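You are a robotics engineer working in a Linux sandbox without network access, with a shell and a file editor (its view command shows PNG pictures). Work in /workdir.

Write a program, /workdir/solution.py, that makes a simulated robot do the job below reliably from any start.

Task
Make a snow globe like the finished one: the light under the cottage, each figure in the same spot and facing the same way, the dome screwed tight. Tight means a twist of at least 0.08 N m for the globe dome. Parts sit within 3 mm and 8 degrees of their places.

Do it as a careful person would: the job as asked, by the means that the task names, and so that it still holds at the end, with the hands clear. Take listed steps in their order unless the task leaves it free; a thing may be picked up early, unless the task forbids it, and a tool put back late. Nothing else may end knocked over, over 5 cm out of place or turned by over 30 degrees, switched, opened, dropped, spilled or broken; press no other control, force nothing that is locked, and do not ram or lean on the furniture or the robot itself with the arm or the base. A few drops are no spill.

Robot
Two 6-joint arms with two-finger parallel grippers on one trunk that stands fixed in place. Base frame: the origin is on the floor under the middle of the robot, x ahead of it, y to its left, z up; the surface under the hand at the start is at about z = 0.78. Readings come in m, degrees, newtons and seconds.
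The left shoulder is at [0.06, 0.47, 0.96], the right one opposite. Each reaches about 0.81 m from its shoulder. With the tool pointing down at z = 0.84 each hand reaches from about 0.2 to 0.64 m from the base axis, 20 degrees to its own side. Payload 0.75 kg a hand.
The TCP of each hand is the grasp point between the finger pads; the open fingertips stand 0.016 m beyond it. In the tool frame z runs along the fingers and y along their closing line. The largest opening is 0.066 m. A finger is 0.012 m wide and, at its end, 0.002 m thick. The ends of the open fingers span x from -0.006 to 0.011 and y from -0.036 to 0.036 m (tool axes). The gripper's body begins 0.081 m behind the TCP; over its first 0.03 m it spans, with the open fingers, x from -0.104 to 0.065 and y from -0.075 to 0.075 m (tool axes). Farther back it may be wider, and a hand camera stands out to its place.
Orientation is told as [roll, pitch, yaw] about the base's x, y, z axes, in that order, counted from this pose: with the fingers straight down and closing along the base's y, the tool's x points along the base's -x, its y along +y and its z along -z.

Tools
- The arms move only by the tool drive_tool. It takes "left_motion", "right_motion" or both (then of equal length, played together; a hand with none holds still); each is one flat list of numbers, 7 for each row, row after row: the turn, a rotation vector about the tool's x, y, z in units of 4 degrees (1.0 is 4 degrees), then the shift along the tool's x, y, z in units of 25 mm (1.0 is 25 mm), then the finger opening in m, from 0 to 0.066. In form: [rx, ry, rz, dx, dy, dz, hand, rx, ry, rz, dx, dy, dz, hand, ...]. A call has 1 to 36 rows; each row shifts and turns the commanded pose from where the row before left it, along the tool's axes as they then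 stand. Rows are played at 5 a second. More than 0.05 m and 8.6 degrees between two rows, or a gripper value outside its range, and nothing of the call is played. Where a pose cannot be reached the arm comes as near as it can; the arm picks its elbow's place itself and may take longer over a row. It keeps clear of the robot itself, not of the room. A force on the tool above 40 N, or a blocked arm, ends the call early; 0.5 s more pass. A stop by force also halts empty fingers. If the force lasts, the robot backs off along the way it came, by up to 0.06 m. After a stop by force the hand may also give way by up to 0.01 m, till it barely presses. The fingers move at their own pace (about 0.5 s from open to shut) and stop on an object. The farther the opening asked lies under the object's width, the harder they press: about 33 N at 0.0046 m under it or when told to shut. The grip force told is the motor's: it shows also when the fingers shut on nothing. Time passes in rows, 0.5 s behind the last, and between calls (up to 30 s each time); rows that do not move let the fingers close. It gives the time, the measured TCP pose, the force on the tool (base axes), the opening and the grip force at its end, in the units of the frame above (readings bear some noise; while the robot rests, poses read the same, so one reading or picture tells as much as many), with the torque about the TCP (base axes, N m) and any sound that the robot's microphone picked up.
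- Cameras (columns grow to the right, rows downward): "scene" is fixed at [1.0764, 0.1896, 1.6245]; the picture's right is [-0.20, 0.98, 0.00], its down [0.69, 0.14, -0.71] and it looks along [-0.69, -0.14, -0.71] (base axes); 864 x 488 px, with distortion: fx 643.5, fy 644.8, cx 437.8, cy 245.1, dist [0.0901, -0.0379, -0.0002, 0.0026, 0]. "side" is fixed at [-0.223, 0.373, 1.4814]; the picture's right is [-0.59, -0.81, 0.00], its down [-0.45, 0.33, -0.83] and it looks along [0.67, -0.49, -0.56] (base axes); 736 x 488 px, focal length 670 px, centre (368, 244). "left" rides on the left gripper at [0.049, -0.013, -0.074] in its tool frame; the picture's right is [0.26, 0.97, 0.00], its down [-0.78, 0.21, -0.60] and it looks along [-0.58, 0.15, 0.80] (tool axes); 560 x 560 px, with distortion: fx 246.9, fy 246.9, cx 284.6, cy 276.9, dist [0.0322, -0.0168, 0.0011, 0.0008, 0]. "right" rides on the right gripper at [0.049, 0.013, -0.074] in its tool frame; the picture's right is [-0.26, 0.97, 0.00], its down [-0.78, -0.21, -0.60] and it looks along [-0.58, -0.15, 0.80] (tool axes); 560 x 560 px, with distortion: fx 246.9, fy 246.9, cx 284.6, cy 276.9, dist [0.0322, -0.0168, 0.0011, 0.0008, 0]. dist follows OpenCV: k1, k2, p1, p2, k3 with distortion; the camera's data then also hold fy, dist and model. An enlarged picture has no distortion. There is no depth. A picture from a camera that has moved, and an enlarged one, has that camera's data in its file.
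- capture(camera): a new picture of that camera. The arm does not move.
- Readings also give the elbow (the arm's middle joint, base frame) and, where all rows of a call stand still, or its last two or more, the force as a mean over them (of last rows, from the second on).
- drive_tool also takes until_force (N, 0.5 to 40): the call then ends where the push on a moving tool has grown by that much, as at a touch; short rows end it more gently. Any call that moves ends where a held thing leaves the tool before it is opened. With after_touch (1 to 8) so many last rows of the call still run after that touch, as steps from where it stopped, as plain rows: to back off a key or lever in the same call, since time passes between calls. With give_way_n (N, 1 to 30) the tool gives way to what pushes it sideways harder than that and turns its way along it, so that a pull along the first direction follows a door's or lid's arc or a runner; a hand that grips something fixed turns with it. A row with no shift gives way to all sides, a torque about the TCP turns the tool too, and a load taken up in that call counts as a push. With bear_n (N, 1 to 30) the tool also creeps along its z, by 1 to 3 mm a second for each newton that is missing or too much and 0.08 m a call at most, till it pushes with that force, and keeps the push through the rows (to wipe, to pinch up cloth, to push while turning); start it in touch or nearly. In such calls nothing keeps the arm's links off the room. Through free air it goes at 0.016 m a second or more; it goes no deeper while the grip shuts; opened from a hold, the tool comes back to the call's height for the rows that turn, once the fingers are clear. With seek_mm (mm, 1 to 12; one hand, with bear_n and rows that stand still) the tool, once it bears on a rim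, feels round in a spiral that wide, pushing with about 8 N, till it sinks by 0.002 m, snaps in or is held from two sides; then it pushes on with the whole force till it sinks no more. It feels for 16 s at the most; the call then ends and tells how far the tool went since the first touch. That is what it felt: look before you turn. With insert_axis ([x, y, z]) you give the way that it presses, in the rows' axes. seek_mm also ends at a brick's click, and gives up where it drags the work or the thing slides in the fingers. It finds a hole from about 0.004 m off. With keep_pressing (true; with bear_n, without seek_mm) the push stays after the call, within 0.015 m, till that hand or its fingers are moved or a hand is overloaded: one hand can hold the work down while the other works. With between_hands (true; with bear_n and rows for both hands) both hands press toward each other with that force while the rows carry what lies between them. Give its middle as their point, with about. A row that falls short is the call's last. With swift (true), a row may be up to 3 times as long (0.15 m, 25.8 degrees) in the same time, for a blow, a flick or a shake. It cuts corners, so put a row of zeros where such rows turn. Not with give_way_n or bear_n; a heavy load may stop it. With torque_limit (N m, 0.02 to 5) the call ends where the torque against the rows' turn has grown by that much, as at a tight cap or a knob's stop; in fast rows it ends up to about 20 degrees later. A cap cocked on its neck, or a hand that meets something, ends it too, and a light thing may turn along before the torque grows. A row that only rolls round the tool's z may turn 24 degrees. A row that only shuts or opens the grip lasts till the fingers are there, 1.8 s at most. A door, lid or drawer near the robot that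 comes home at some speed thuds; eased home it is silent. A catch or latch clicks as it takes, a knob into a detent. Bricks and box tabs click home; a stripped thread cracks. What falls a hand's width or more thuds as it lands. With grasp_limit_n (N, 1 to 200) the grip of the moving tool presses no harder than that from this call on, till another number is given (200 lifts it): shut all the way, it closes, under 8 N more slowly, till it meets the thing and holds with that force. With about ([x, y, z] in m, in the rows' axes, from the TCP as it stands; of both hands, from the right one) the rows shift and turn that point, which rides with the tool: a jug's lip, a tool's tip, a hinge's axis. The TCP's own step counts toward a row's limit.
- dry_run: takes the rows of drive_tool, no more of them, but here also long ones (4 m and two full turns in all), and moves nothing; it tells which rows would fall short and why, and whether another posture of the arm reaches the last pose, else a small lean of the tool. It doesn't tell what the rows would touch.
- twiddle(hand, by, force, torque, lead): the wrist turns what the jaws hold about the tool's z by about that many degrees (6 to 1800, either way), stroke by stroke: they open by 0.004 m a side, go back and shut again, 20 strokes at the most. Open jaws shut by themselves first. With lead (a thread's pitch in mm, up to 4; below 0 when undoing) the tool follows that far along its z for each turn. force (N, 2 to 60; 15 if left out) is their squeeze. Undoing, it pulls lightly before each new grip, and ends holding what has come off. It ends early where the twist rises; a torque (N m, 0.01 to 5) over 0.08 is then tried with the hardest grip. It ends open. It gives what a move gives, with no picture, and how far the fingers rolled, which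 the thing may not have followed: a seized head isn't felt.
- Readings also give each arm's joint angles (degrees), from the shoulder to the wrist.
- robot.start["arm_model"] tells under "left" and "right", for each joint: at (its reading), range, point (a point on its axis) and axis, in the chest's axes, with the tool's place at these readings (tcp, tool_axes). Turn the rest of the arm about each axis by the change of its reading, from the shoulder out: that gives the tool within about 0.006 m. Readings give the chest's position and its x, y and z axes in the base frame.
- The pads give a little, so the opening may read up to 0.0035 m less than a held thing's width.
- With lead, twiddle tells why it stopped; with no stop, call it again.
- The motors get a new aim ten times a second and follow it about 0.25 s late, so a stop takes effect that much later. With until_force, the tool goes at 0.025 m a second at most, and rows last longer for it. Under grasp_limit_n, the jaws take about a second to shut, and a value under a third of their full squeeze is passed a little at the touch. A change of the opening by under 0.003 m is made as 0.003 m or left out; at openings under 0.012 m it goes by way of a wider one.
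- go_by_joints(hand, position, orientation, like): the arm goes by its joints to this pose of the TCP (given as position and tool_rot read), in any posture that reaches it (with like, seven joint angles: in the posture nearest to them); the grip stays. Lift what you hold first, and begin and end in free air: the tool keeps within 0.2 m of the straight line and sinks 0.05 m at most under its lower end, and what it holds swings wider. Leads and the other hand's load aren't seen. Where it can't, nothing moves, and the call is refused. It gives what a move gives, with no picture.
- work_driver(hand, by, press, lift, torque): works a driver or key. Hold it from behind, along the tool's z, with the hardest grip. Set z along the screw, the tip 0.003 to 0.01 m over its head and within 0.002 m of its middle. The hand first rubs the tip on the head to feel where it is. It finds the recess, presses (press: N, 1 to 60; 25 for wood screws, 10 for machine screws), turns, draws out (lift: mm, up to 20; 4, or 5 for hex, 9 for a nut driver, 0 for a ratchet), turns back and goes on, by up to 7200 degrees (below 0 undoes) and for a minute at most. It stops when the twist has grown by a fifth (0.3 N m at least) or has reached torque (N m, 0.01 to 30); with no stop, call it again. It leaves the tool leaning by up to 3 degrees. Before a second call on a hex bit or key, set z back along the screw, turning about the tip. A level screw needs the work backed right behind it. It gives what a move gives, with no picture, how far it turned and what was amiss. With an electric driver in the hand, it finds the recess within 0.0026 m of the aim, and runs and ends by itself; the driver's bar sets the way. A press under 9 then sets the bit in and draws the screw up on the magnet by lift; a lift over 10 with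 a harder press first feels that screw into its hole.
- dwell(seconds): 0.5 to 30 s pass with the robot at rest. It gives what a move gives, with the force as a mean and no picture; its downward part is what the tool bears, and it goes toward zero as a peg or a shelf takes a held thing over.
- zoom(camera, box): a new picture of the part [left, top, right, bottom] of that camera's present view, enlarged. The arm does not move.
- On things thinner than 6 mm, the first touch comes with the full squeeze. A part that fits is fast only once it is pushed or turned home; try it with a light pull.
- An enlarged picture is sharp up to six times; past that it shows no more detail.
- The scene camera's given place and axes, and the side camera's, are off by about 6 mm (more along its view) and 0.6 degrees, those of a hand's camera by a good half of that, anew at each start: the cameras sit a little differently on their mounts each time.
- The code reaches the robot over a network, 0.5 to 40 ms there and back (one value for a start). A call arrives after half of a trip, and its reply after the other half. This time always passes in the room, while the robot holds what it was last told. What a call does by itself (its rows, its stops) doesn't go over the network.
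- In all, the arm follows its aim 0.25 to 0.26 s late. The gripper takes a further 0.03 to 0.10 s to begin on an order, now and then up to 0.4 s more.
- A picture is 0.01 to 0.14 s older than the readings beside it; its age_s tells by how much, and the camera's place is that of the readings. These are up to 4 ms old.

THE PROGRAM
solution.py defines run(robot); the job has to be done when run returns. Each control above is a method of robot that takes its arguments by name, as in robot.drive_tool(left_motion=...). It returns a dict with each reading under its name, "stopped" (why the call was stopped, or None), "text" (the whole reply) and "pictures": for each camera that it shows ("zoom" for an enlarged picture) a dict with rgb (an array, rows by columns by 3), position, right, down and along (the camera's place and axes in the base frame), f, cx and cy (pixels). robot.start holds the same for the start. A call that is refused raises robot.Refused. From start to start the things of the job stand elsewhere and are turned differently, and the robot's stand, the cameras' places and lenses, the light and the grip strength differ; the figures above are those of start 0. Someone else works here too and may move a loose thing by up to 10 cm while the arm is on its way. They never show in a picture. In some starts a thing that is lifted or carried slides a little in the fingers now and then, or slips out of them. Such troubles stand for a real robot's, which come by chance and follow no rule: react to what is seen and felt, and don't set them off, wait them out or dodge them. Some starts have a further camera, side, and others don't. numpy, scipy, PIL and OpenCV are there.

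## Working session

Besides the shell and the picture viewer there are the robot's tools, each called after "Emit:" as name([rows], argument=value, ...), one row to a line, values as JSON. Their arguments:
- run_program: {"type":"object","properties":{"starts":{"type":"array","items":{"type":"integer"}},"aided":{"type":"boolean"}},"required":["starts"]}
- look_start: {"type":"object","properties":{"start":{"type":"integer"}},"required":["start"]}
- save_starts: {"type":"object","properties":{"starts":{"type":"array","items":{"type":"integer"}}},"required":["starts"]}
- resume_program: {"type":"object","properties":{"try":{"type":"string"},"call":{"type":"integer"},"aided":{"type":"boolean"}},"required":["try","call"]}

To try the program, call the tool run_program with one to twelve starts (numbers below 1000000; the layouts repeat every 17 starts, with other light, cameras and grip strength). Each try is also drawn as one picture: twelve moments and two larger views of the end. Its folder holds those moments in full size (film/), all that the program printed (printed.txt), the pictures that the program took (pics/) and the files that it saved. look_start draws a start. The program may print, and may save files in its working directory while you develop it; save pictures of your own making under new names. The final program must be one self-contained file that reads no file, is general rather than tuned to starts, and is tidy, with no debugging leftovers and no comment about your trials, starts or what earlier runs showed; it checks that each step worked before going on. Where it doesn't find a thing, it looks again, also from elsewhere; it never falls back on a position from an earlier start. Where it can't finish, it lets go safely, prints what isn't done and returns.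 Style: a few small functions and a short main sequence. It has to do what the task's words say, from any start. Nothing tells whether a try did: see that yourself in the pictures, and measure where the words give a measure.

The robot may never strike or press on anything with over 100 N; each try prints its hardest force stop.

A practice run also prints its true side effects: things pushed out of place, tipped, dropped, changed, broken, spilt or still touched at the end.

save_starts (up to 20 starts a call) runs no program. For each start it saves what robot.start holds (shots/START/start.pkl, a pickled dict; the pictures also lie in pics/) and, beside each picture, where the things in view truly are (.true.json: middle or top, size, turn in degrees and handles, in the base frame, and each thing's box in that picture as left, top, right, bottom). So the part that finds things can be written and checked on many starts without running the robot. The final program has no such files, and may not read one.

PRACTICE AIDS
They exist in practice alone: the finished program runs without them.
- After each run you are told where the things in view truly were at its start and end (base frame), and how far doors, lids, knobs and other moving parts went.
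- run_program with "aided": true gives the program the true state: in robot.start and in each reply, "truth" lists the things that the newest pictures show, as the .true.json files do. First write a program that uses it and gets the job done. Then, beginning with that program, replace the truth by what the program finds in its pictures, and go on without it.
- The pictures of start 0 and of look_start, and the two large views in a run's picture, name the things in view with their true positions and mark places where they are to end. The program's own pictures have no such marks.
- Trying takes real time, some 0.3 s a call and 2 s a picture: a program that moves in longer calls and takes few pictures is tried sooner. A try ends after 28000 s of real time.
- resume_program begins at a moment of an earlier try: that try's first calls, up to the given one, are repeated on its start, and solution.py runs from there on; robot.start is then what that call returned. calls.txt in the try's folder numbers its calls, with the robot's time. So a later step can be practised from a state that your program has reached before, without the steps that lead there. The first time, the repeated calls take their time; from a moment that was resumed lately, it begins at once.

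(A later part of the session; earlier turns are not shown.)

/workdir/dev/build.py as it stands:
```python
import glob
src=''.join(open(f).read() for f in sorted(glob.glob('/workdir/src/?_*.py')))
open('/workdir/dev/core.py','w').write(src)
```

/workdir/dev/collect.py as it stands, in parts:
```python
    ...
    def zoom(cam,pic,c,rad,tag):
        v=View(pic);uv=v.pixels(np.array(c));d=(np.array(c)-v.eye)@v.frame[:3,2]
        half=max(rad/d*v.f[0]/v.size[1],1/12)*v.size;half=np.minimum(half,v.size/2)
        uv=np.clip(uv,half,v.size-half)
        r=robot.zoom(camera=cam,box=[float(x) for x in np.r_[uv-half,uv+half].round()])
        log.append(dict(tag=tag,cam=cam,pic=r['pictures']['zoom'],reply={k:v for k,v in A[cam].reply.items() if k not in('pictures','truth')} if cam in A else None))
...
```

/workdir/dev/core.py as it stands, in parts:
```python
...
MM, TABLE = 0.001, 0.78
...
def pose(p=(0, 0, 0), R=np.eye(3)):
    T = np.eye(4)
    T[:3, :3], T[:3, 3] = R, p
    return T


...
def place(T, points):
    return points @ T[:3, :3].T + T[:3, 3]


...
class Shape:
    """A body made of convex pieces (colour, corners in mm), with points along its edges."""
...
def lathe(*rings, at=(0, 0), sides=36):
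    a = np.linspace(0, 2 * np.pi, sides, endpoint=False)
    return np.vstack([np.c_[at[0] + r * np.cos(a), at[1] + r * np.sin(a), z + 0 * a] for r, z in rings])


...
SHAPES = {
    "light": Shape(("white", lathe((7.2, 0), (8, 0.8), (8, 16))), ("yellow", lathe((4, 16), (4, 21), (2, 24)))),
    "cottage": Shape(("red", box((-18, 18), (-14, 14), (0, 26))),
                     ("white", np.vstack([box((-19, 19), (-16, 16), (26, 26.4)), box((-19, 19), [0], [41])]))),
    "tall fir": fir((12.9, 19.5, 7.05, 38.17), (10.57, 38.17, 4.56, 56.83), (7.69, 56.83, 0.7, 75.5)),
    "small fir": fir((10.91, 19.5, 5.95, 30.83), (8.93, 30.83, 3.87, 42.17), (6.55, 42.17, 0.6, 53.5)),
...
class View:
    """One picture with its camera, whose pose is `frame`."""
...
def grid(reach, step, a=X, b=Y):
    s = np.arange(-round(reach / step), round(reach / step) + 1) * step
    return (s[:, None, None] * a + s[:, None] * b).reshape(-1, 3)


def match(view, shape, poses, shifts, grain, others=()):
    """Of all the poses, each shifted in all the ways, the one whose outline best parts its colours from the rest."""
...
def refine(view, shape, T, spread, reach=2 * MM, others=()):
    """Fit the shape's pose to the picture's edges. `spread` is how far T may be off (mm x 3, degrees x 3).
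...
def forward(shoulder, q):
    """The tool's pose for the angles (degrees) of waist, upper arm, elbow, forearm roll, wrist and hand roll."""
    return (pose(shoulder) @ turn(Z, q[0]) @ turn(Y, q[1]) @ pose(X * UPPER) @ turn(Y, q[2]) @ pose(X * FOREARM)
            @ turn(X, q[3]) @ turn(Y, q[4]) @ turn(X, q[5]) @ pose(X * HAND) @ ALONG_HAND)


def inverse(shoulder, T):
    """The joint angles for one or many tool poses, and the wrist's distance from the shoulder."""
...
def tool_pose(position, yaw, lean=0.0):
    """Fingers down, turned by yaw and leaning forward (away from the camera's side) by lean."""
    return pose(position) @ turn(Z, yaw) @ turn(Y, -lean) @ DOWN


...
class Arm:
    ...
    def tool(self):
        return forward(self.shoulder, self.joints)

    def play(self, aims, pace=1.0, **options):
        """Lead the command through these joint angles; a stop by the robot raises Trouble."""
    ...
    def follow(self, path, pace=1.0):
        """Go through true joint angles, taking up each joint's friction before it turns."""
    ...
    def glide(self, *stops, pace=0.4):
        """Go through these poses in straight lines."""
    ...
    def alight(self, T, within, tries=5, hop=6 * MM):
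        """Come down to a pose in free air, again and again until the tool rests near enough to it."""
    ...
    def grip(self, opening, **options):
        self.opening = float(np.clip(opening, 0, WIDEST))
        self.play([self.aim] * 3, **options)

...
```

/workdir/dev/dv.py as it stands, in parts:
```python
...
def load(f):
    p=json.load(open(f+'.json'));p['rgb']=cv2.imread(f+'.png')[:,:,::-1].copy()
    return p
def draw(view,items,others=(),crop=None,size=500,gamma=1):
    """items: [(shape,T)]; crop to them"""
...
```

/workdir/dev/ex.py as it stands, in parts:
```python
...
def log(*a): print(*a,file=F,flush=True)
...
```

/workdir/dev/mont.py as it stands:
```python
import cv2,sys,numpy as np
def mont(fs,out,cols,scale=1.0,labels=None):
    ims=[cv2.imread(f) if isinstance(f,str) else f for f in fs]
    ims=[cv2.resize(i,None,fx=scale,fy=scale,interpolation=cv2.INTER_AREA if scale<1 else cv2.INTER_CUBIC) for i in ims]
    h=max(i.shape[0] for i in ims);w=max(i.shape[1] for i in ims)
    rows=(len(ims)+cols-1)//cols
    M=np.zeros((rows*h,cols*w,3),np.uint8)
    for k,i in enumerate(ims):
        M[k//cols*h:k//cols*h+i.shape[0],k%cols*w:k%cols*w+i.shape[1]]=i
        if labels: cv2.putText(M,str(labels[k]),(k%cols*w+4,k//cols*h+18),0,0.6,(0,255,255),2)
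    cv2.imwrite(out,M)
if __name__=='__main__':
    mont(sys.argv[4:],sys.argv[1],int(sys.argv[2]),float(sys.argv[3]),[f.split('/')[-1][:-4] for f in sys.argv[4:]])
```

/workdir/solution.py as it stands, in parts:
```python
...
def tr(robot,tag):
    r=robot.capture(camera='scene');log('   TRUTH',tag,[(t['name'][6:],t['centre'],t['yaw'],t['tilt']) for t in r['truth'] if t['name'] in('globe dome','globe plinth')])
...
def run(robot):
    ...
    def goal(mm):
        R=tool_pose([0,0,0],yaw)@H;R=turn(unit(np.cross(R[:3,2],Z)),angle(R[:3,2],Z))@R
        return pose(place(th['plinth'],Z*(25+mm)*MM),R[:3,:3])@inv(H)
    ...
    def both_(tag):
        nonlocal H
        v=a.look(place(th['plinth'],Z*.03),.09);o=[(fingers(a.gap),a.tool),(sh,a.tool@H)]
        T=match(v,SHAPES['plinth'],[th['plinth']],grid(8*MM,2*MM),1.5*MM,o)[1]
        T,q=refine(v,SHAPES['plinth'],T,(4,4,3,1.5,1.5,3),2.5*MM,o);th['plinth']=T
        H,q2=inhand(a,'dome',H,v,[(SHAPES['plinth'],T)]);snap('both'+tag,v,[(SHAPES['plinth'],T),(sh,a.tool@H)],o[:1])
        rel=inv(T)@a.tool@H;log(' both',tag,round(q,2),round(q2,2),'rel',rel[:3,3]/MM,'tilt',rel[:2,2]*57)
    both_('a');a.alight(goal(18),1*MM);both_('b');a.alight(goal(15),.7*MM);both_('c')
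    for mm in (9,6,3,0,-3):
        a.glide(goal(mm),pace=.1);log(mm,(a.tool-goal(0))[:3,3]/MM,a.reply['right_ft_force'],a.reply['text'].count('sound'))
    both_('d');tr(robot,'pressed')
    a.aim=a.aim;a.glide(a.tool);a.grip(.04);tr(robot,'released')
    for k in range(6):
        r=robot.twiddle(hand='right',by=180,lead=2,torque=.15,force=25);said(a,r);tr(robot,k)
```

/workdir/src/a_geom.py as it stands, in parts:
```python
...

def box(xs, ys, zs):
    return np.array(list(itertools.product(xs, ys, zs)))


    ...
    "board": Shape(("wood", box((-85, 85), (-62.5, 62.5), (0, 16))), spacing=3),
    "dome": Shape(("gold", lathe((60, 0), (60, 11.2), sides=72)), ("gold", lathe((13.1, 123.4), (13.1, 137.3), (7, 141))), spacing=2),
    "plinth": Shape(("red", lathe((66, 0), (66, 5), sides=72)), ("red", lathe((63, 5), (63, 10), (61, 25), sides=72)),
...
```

View /workdir/dev/m1.png

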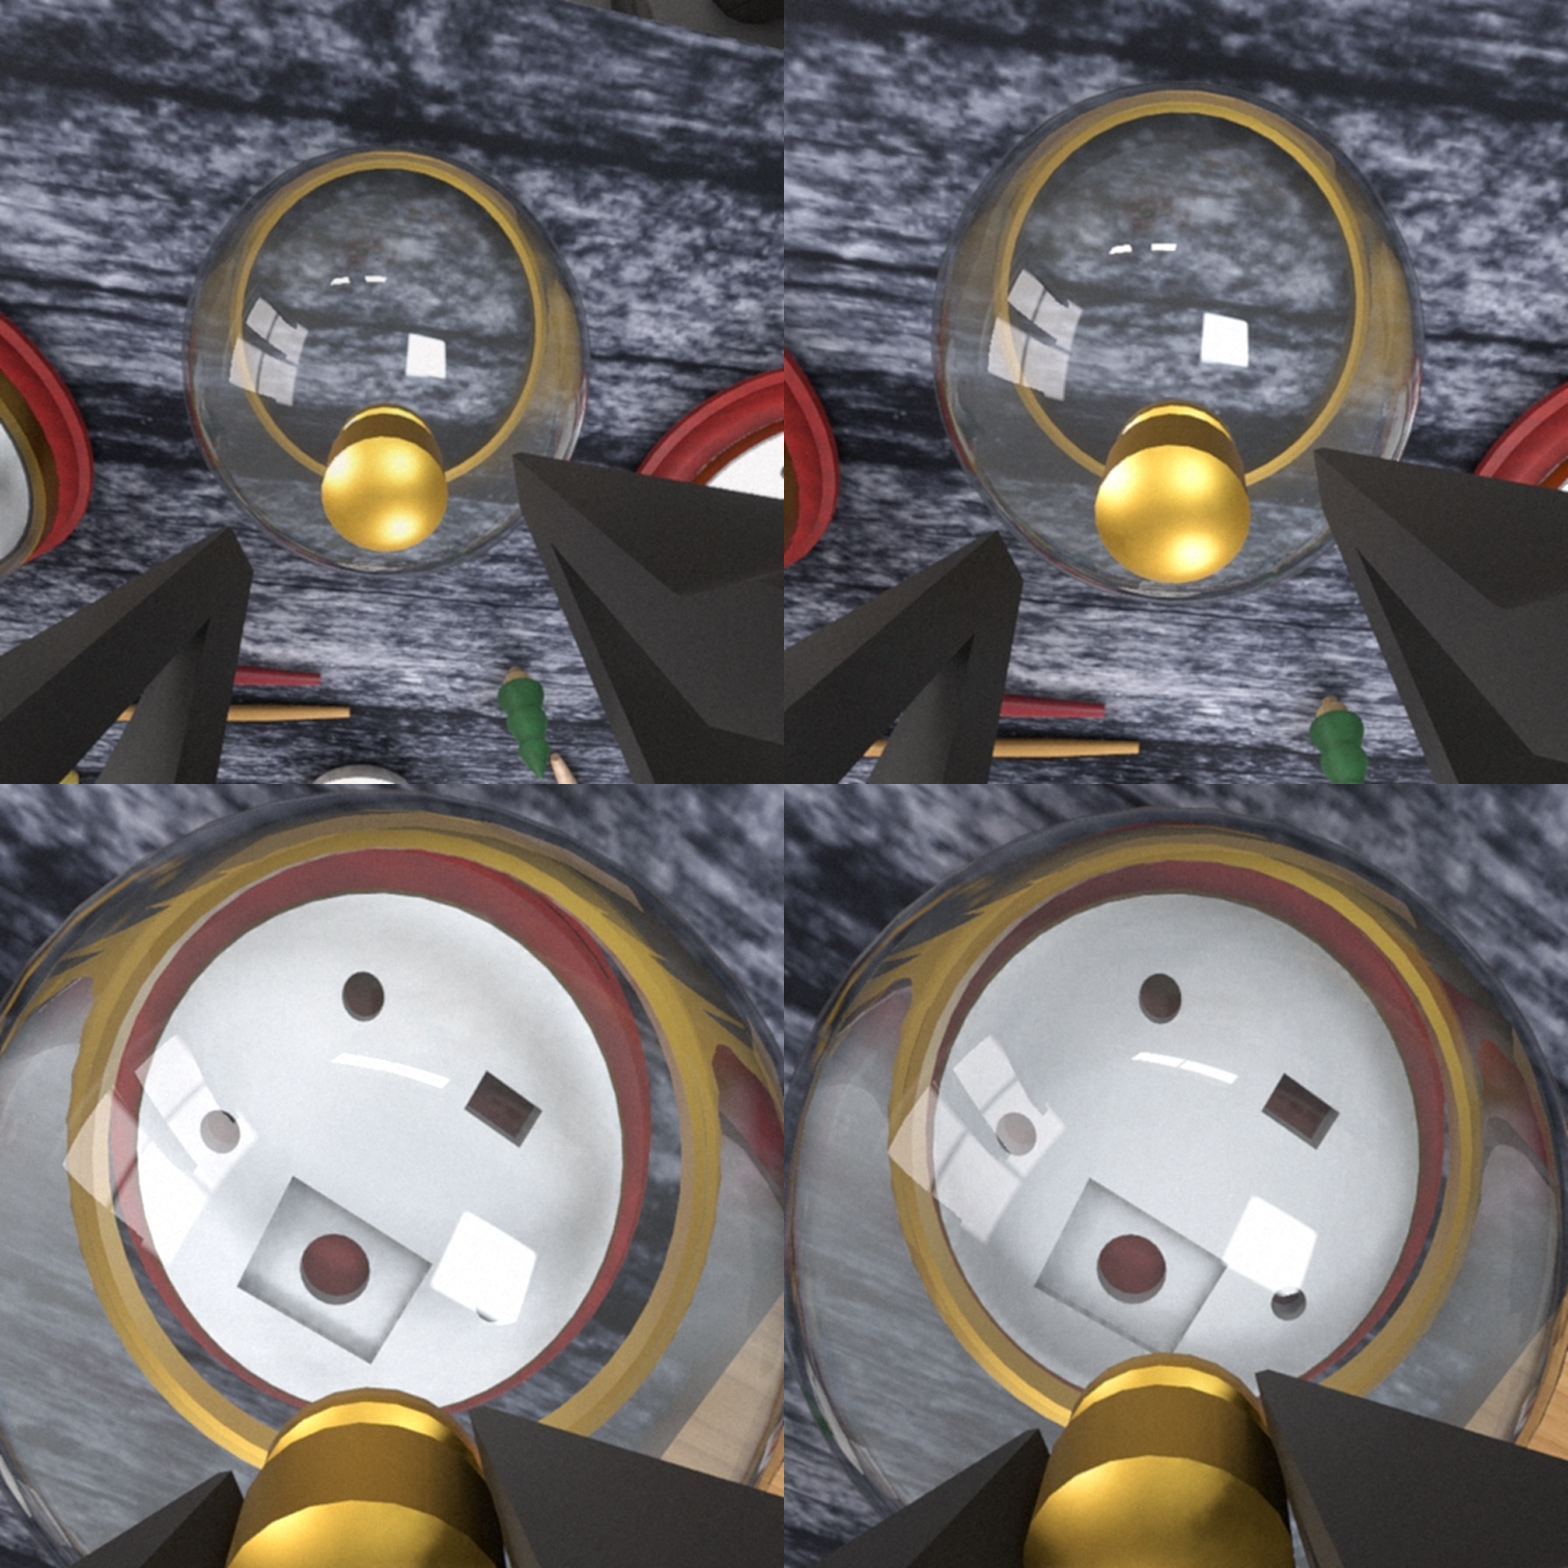

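```bash
cd /workdir/dev; cat > t12.py <<'E'
import sys,glob,time
from core import *
from dv import *
np.set_printoptions(precision=2,suppress=True,linewidth=170)
fs=sorted(glob.glob('../runs/017_start106/pics/*zoom.png'))
def ring(r,R,h,n=48):
    o,i=lathe((R,0),(R,h),sides=n).reshape(2,n,3),lathe((r,0),(r,h),sides=n).reshape(2,n,3)
    return [("gold",np.vstack([a[:,[k-1,k]].reshape(-1,3) for a in (o,i)])) for k in range(n)]
ims=[]
for r in (54.5,55,55.5,56,56.5,57):
    t=time.time();sh=Shape(*ring(r,60,11.2),SHAPES['dome'].pieces[1],spacing=2);t1=time.time()-t
    out=[]
    for f in fs[-7:-5]:
        v=View(load(f[:-4]));T=pose([.334,-.36,.78])
        T=match(v,SHAPES['dome'],[T],grid(.025,.002),.0025)[1]
        T,q=refine(v,SHAPES['dome'],T,(9,9,9,4,4,.01),3*MM)
        t=time.time();T,q=refine(v,sh,T,(9,9,9,4,4,.01),2*MM);t2=time.time()-t
        out+=[round(q,3),(place(T,Z*.13)/MM).round(1),(T[:2,2]*57).round(1)]
        if r in(55,56): ims.append(draw(v,[(sh,T)],size=800))
    print(r,*out,round(t1,2),round(t2,2))
mont(ims,'m1.png',2,1)
E
python3 t12.py
```

```text
54.5 0.34 [ 336.  -368.   916.4] [0.4 1.5] 0.297 [ 336.  -367.8  916.2] [0.3 1.3] 0.08 0.05
55 0.491 [ 336.  -368.1  914.6] [0.2 1.5] 0.415 [ 336.4 -367.7  914.5] [0.3 1.4] 0.08 0.05
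55.5 0.511 [ 336.5 -368.   913.5] [0.2 1.5] 0.507 [ 336.7 -367.6  913.3] [0.2 1.4] 0.08 0.05
56 0.496 [ 337.  -368.   912.3] [0.3 1.5] 0.483 [ 337.2 -367.6  912.2] [0.3 1.5] 0.08 0.05
56.5 0.289 [ 337.8 -368.   910.5] [0.5 1.6] 0.328 [ 337.9 -367.6  910.7] [0.4 1.6] 0.08 0.05
57 0.512 [ 335.9 -367.9  917.3] [-0.8  1.4] 0.454 [ 336.5 -367.7  914. ] [-0.7  0.8] 0.08 0.05
```

```bash
cd /workdir; python3 - <<'E'
s=open('src/a_geom.py').read()
s=s.replace('''def box(xs''','''def hoop(inner, outer, height, sides=48):
    corners = lathe((inner, 0), (inner, height), (outer, 0), (outer, height), sides=sides).reshape(4, sides, 3)
    return [corners[:, [k - 1, k]].reshape(-1, 3) for k in range(sides)]


def box(xs''')
s=s.replace('''    "dome": Shape(("gold", lathe((60, 0), (60, 11.2), sides=72)), ("gold", lathe((13.1, 123.4), (13.1, 137.3), (7, 141))), spacing=2),''','''    "dome": Shape(*[("gold", arc) for arc in hoop(55.6, 60, 11.2)],
                  ("gold", lathe((13.1, 123.4), (13.1, 137.3), (7, 141))), spacing=2),''')
open('src/a_geom.py','w').write(s)
E
python3 dev/build.py
```

```text
(no output)
```

Emit:
run_program(starts=[106], aided=true)

```text
start 106: the program ran to its end; ended at 193 s after 55 calls; force stops 0; side effects: none; picture: runs/018_start106/film.png
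truly, at the start (base frame, m): globe plinth middle [0.38, -0.177, 0.798], turned -93.0 degrees; button light middle [0.461, -0.064, 0.792], turned 61.0 degrees; toy cottage middle [0.368, 0.146, 0.8], turned -46.0 degrees; tall fir middle [0.502, -0.263, 0.818], turned -57.0 degrees; small fir middle [0.513, -0.187, 0.807], turned 140.0 degrees; toy deer middle [0.332, 0.012, 0.81], turned -89.0 degrees; toy lantern middle [0.401, 0.069, 0.819], turned -89.0 degrees; globe dome middle [0.334, -0.36, 0.85], turned 131.0 degrees; figure board middle [0.367, 0.013, 0.788], turned -89.0 degrees; fox card middle [0.579, 0.227, 0.781], turned -48.0 degrees; frosted paper sprig middle [0.604, 0.251, 0.78], turned 45.0 degrees; clear wrapper middle [0.587, -0.078, 0.785], its own corners [[0.553, -0.074, 0.78], [0.561, -0.099, 0.78], [0.62, -0.075, 0.78], [0.615, -0.061, 0.781]], 72% lying open; paper deer cutout middle [0.627, 0.232, 0.781], turned 23.0 degrees; paper hat cutout middle [0.576, 0.328, 0.781], turned 101.0 degrees; paper baubles cutout middle [0.627, 0.307, 0.782], turned -131.0 degrees; plywood sledge shape middle [0.611, 0.342, 0.783], turned 70.0 degrees
truly, at the end (base frame, m): globe plinth middle [0.378, -0.178, 0.798], turned -93.0 degrees; button light middle [0.461, -0.064, 0.792], turned 61.0 degrees; toy cottage middle [0.368, 0.146, 0.8], turned -46.0 degrees; tall fir middle [0.502, -0.263, 0.818], turned -57.0 degrees; small fir middle [0.513, -0.187, 0.807], turned 140.0 degrees; toy deer middle [0.332, 0.012, 0.81], turned -89.0 degrees; toy lantern middle [0.401, 0.069, 0.819], turned -89.0 degrees; globe dome middle [0.378, -0.178, 0.879], turned -72.0 degrees; figure board middle [0.367, 0.013, 0.788], turned -89.0 degrees; clear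 wrapper middle [0.587, -0.078, 0.785], its own corners [[0.553, -0.074, 0.78], [0.561, -0.099, 0.78], [0.62, -0.075, 0.78], [0.615, -0.061, 0.781]], 72% lying open; paste spatula middle [0.676, -0.156, 0.787], turned -147.0 degrees; fine paintbrush middle [0.65, -0.1, 0.783], turned 23.0 degrees; small sorting dish middle [0.625, -0.34, 0.793], turned -90.0 degrees; soft dusting brush middle [0.524, -0.46, 0.785], turned -87.0 degrees; flat paintbrush middle [0.559, -0.45, 0.785], turned -82.0 degrees; greeting card middle [0.58, 0.58, 0.78], turned -84.0 degrees
```

```bash
cd /workdir; d=$(ls -d runs/* | tail -1); echo $d; sed 's/  */ /g; s/-0.00/0/g' $d/log.txt; python3 dev/mont.py dev/m1.png 4 0.7 $d/v0[6-9]*.png
```

```text
runs/018_start106
camera [1.82 5.66 0.28]
plinth 0.719009511138684 [ 2.95 0.88 0.11 -0.03 0.02 -1.33] [ 0.00 0.25 0.12 0.40 -1.54 0.03]
plinth 0.6893054385829599 [-0.66 -0.25 -0.20 0.10 -0.14 0.01] [ 0.02 0.22 0.11 0.43 -1.37 0.04]
seen 0.5110165910016201 [ 1.58 -2.45 1.35]
seen 0.5092937648772732 [ 1.63 -2.05 1.14]
at [-0.14 -0.27 0.07 -0.52 0.05 0.21] trim [ 0.07 -0.16 0.54]
gap 0.0245 33.2
inhand 0.51 [ 0.33 0.31 -0.08 -0.10 0.02 -1.27] 0.0245
 both a 0.58 0.63 rel [-3.44 -3.73 65.43] tilt [-0.55 1.08]
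 both b 0.59 0.58 rel [ 0.62 0.52 42.99] tilt [0.14 0.21]
 both c 0.57 0.53 rel [-1.71 -0.57 40.02] tilt [0.84 0.39]
9 [-0.19 -0.25 8.90] [1.4, 2.8, 5.5] 0
6 [0.11 0.55 8.02] [4.8, 5.2, 9.9] 0
3 [-0.81 1.45 7.14] [6.1, 7.8, 15.9] 0
0 [-0.91 1.44 7.06] [2.2, 5.7, 18.3] 0
-3 [-0.91 1.54 6.98] [3.0, 4.5, 22.2] 0
 both d 0.54 0.42 rel [-2.57 0.03 34.90] tilt [ 1.57 -1.10]
 TRUTH pressed [('plinth', [0.38, -0.177, 0.798], -93.0, 0), ('dome', [0.381, -0.177, 0.882], 151.0, 0)]
 TRUTH released [('plinth', [0.38, -0.178, 0.798], -92.0, 0), ('dome', [0.38, -0.178, 0.882], 152.0, 0)]
62.6 stopped: None | ['fingers rolled: 161.0', 'strokes: 5'] z 0.9376 [-2.4, -1.9, 2.6] [-0.21, 0.31, 0.04] roll 134.3
 TRUTH 0 [('plinth', [0.379, -0.179, 0.798], -92.0, 0), ('dome', [0.379, -0.179, 0.88], -11.0, 0)]
53.4 stopped: the force on the tool changed by as much as was asked; the commanded pose is now the measured one | ['stopped: the force on the tool changed by as much as was asked; the commanded pose is now the measured one', 'fingers rolled: 60.0', 'strokes: 1'] z 0.9733 [-7.7, -7.3, -6.7] [0.38, -0.28, 0.0] roll 83.4
 TRUTH 1 [('plinth', [0.378, -0.178, 0.798], -93.0, 0), ('dome', [0.378, -0.178, 0.879], -72.0, 0)]
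3.9 stopped: the jaws are shut, and hold nothing | ['fingers rolled: 0.0', 'strokes: 0', 'stopped: the jaws are shut, and hold nothing'] z 0.9732 [3.5, 3.7, 0.6] [-0.11, 0.07, -0.01] roll 83.2
 TRUTH 2 [('plinth', [0.378, -0.178, 0.798], -93.0, 0), ('dome', [0.378, -0.178, 0.879], -72.0, 0)]
2.1 stopped: the jaws are shut, and hold nothing | ['fingers rolled: 0.0', 'strokes: 0', 'stopped: the jaws are shut, and hold nothing'] z 0.9732 [3.9, 3.3, 0.4] [-0.17, 0.06, 0.02] roll 83.2
 TRUTH 3 [('plinth', [0.378, -0.178, 0.798], -93.0, 0), ('dome', [0.378, -0.178, 0.879], -72.0, 0)]
2.0 stopped: the jaws are shut, and hold nothing | ['fingers rolled: 0.0', 'strokes: 0', 'stopped: the jaws are shut, and hold nothing'] z 0.9733 [3.0, 2.5, 0.0] [-0.14, 0.01, -0.02] roll 83.3
 TRUTH 4 [('plinth', [0.378, -0.178, 0.798], -93.0, 0), ('dome', [0.378, -0.178, 0.879], -72.0, 0)]
2.1 stopped: the jaws are shut, and hold nothing | ['fingers rolled: 0.0', 'strokes: 0', 'stopped: the jaws are shut, and hold nothing'] z 0.9733 [2.9, 1.7, 0.8] [-0.11, 0.01, -0.01] roll 83.3
 TRUTH 5 [('plinth', [0.378, -0.178, 0.798], -93.0, 0), ('dome', [0.378, -0.178, 0.879], -72.0, 0)]
```

```bash
cd /workdir; python3 - <<'E'
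s=open('solution.py').read()
a=s.index("    for mm in (9,6,3,0,-3):")
s=s[:a]+'''    a.glide(goal(5),pace=.1);both_('d');a.grip(.04);tr(robot,'released')
    def tt(): return [(t['centre'],t['yaw'],t['tilt']) for t in a.reply['truth'] if t['name'] in('globe dome','globe plinth')]
    D=a.tool@H;top=place(D,Z*.138)
    def at(roll,z=0):
        q=inverse(a.shoulder,tool_pose(top+Z*z*MM,0))[0];q[5]=roll;return q
    dz=0
    for stroke in range(3):
        a.opening=.042
        a.follow([at(-160,dz+5)]);a.alight(forward(a.shoulder,at(-160,dz)),1*MM)
        a.grip(0,grasp_limit_n=25);log('gap',a.gap,a.reply['right_finger_force'],a.reply['right_torque'],tt())
        y0=tt()[0][1]
        for roll in range(-140,161,20):
            dz=max(dz-4*20/360,-7);aim=a.aim.copy();aim[5]+=20;aim[:5]+=at(0,-4*20/360)[:5]-at(0,0)[:5]
            a.play([aim,aim]);log(roll,'lag',(a.aim-a.read)[5].round(2),'z',a.tool[2,3].round(4),a.reply['right_ft_force'],a.reply['right_torque'],tt(),[l for l in a.reply['text'].split('\\n') if 'sound' in l])
            if abs(tt()[0][1]-y0)>12: break
        a.grip(.042);tr(robot,'stroke')
        if abs(tt()[0][1]-y0)>12: break
'''
open('solution.py','w').write(s)
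E
```

```text
(no output)
```

Emit:
run_program(starts=[106], aided=true)

```text
start 106: the program ran to its end; ended at 144 s after 84 calls; force stops 0; side effects: none; picture: runs/019_start106/film.png
truly, at the start (base frame, m): globe plinth middle [0.38, -0.177, 0.798], turned -93.0 degrees; button light middle [0.461, -0.064, 0.792], turned 61.0 degrees; toy cottage middle [0.368, 0.146, 0.8], turned -46.0 degrees; tall fir middle [0.502, -0.263, 0.818], turned -57.0 degrees; small fir middle [0.513, -0.187, 0.807], turned 140.0 degrees; toy deer middle [0.332, 0.012, 0.81], turned -89.0 degrees; toy lantern middle [0.401, 0.069, 0.819], turned -89.0 degrees; globe dome middle [0.334, -0.36, 0.85], turned 131.0 degrees; figure board middle [0.367, 0.013, 0.788], turned -89.0 degrees; fox card middle [0.579, 0.227, 0.781], turned -48.0 degrees; frosted paper sprig middle [0.604, 0.251, 0.78], turned 45.0 degrees; clear wrapper middle [0.587, -0.078, 0.785], its own corners [[0.553, -0.074, 0.78], [0.561, -0.099, 0.78], [0.62, -0.075, 0.78], [0.615, -0.061, 0.781]], 72% lying open; paper deer cutout middle [0.627, 0.232, 0.781], turned 23.0 degrees; paper hat cutout middle [0.576, 0.328, 0.781], turned 101.0 degrees; paper baubles cutout middle [0.627, 0.307, 0.782], turned -131.0 degrees; plywood sledge shape middle [0.611, 0.342, 0.783], turned 70.0 degrees
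truly, at the end (base frame, m): globe plinth middle [0.378, -0.175, 0.798], turned -111.0 degrees; button light middle [0.461, -0.064, 0.792], turned 61.0 degrees; toy cottage middle [0.368, 0.146, 0.8], turned -46.0 degrees; tall fir middle [0.502, -0.263, 0.818], turned -57.0 degrees; small fir middle [0.513, -0.187, 0.807], turned 140.0 degrees; toy deer middle [0.332, 0.012, 0.81], turned -89.0 degrees; toy lantern middle [0.401, 0.069, 0.819], turned -89.0 degrees; globe dome middle [0.378, -0.175, 0.876], turned -46.0 degrees; figure board middle [0.367, 0.013, 0.788], turned -89.0 degrees; clear wrapper middle [0.587, -0.078, 0.785], its own corners [[0.553, -0.074, 0.78], [0.561, -0.099, 0.78], [0.62, -0.075, 0.78], [0.615, -0.061, 0.781]], 72% lying open; paste spatula middle [0.676, -0.156, 0.787], turned -147.0 degrees; fine paintbrush middle [0.65, -0.1, 0.783], turned 23.0 degrees; small sorting dish middle [0.625, -0.34, 0.793], turned -90.0 degrees; soft dusting brush middle [0.524, -0.46, 0.785], turned -87.0 degrees; flat paintbrush middle [0.559, -0.45, 0.785], turned -82.0 degrees; greeting card middle [0.58, 0.58, 0.78], turned -84.0 degrees
```

```bash
cd /workdir; d=$(ls -d runs/* | tail -1); echo $d; sed 's/  */ /g; s/-0.00/0/g; s/[][(),]//g' $d/log.txt | tail -n +9
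```

```text
runs/019_start106
 both a 0.56 0.64 rel -3.20 -3.54 64.93 tilt -0.65 1.15
 both b 0.61 0.57 rel  0.25 -1.03 43.38 tilt 0.34 0.68
 both c 0.61 0.58 rel  0.38 0.32 41.04 tilt 0.47 0.46
 both d 0.67 0.49 rel  0.15 -0.23 31.85 tilt  0.21 -0.37
 TRUTH released 'plinth' 0.38 -0.177 0.798 -93.0 0 'dome' 0.38 -0.177 0.882 152.0 0
gap 0.0248 22.7 0.22 -0.5 -0.01 0.38 -0.177 0.798 -93.0 0 0.38 -0.177 0.882 152.0 0
-140 lag 0.57 z 0.9512 -6.6 -5.4 1.0 0.1 -0.39 0.07 0.38 -0.177 0.798 -94.0 0 0.38 -0.177 0.882 132.0 0 
-120 lag 0.31 z 0.9509 -7.9 -7.7 0.2 0.5 -0.23 0.04 0.381 -0.177 0.798 -94.0 0 0.381 -0.177 0.881 112.0 0 
-100 lag 0.49 z 0.9507 -2.0 -2.1 3.5 0.06 -0.08 0.05 0.381 -0.178 0.798 -94.0 0 0.381 -0.178 0.881 92.0 0 
-80 lag 0.43 z 0.9506 -1.3 -1.2 3.2 0.05 -0.02 0.04 0.38 -0.178 0.798 -95.0 0 0.38 -0.178 0.881 72.0 0 
-60 lag 0.46 z 0.9503 1.4 1.4 7.0 -0.13 0.07 0.06 0.38 -0.178 0.798 -95.0 0 0.38 -0.178 0.881 52.0 0 
-40 lag 0.36 z 0.9498 5.1 3.4 10.2 -0.12 0.14 0.08 0.38 -0.178 0.798 -95.0 0 0.38 -0.178 0.88 32.0 0 
-20 lag 0.57 z 0.9496 -0.6 -1.0 5.8 -0.18 0.13 0.05 0.38 -0.178 0.798 -95.0 0 0.38 -0.178 0.88 13.0 0 
0 lag 0.43 z 0.9494 0.3 0.0 6.1 -0.25 0.11 0.01 0.38 -0.178 0.798 -95.0 0 0.38 -0.178 0.88 -7.0 0 
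20 lag 0.27 z 0.9491 4.5 1.9 8.5 -0.14 0.36 0.05 0.38 -0.178 0.798 -94.0 0 0.38 -0.178 0.88 -27.0 0 
40 lag 0.08 z 0.9488 2.7 0.7 7.8 0.16 0.11 0.04 0.38 -0.178 0.798 -95.0 0 0.38 -0.178 0.879 -48.0 0 
60 lag 0.4 z 0.9487 -2.5 -4.0 5.3 0.22 -0.11 0.04 0.38 -0.178 0.798 -95.0 0 0.38 -0.178 0.879 -67.0 0 
80 lag 0.2 z 0.9487 -2.8 -2.9 4.1 0.23 -0.27 0.08 0.38 -0.178 0.798 -95.0 0 0.38 -0.177 0.879 -87.0 0 
100 lag 0.21 z 0.9483 2.4 1.8 8.0 0.16 -0.22 0.07 0.38 -0.177 0.798 -95.0 0 0.38 -0.177 0.879 -107.0 0 
120 lag 0.11 z 0.9481 -1.4 -1.3 7.2 0.0 -0.13 0.1 0.38 -0.177 0.798 -95.0 0 0.38 -0.177 0.879 -127.0 0 
140 lag 0.4 z 0.9475 -3.2 -2.6 6.9 0.28 -0.48 0.06 0.38 -0.177 0.798 -96.0 0 0.38 -0.177 0.879 -147.0 0 
160 lag 0.23 z 0.9473 -2.4 -1.3 7.8 0.19 -0.51 0.1 0.38 -0.177 0.798 -96.0 0 0.38 -0.177 0.878 -167.0 0 
 TRUTH stroke 'plinth' 0.379 -0.177 0.798 -96.0 0 'dome' 0.379 -0.177 0.878 -167.0 0
gap 0.0248 23.2 0.07 0.16 -0.07 0.379 -0.177 0.798 -96.0 0 0.379 -0.177 0.878 -167.0 0
-140 lag 0.05 z 0.946 -0.8 -1.7 5.0 0.01 0.28 0.06 0.379 -0.177 0.798 -96.0 0 0.379 -0.177 0.878 173.0 0 
-120 lag -0.06 z 0.9457 3.8 2.2 8.0 0.01 0.26 0.02 0.379 -0.177 0.798 -96.0 0 0.379 -0.177 0.878 153.0 0 
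-100 lag -0.39 z 0.9453 -0.9 -1.3 6.6 -0.05 0.13 0.03 0.379 -0.177 0.798 -96.0 0 0.379 -0.177 0.878 133.0 0 
-80 lag -0.5 z 0.9451 4.6 2.7 7.2 -0.16 0.12 0.02 0.379 -0.176 0.798 -96.0 0 0.379 -0.176 0.877 112.0 0 
-60 lag 0.03 z 0.9448 -4.8 -4.2 1.1 0.32 -0.64 0.05 0.379 -0.176 0.798 -96.0 0 0.379 -0.176 0.877 93.0 0 
-40 lag -0.16 z 0.9446 -5.2 -4.8 0.9 0.27 -0.43 0.04 0.379 -0.177 0.798 -96.0 0 0.379 -0.177 0.877 73.0 0 
-20 lag -0.16 z 0.9444 -2.7 -3.6 3.5 0.28 -0.38 0.04 0.379 -0.177 0.798 -96.0 0 0.379 -0.177 0.877 52.0 0 
0 lag -0.15 z 0.9442 -6.0 -5.9 1.4 0.45 -0.38 0.09 0.379 -0.177 0.798 -96.0 0 0.379 -0.177 0.876 32.0 0 
20 lag 0.13 z 0.944 5.4 5.1 8.5 -0.31 -0.2 0.08 0.379 -0.177 0.798 -96.0 0 0.379 -0.177 0.876 12.0 0 
40 lag 0.03 z 0.9438 1.6 -0.4 5.8 0.31 -0.12 0.06 0.379 -0.177 0.798 -97.0 0 0.379 -0.177 0.876 -8.0 0 
60 lag 0.29 z 0.9435 6.4 4.0 12.9 -0.13 0.37 0.15 0.378 -0.176 0.798 -98.0 0 0.378 -0.176 0.876 -28.0 0 
80 lag 0.78 z 0.9431 -3.6 -4.2 3.1 0.36 -0.37 0.31 0.378 -0.175 0.798 -111.0 0 0.378 -0.175 0.876 -46.0 0 
 TRUTH stroke 'plinth' 0.378 -0.175 0.798 -111.0 0 'dome' 0.378 -0.175 0.876 -46.0 0
```

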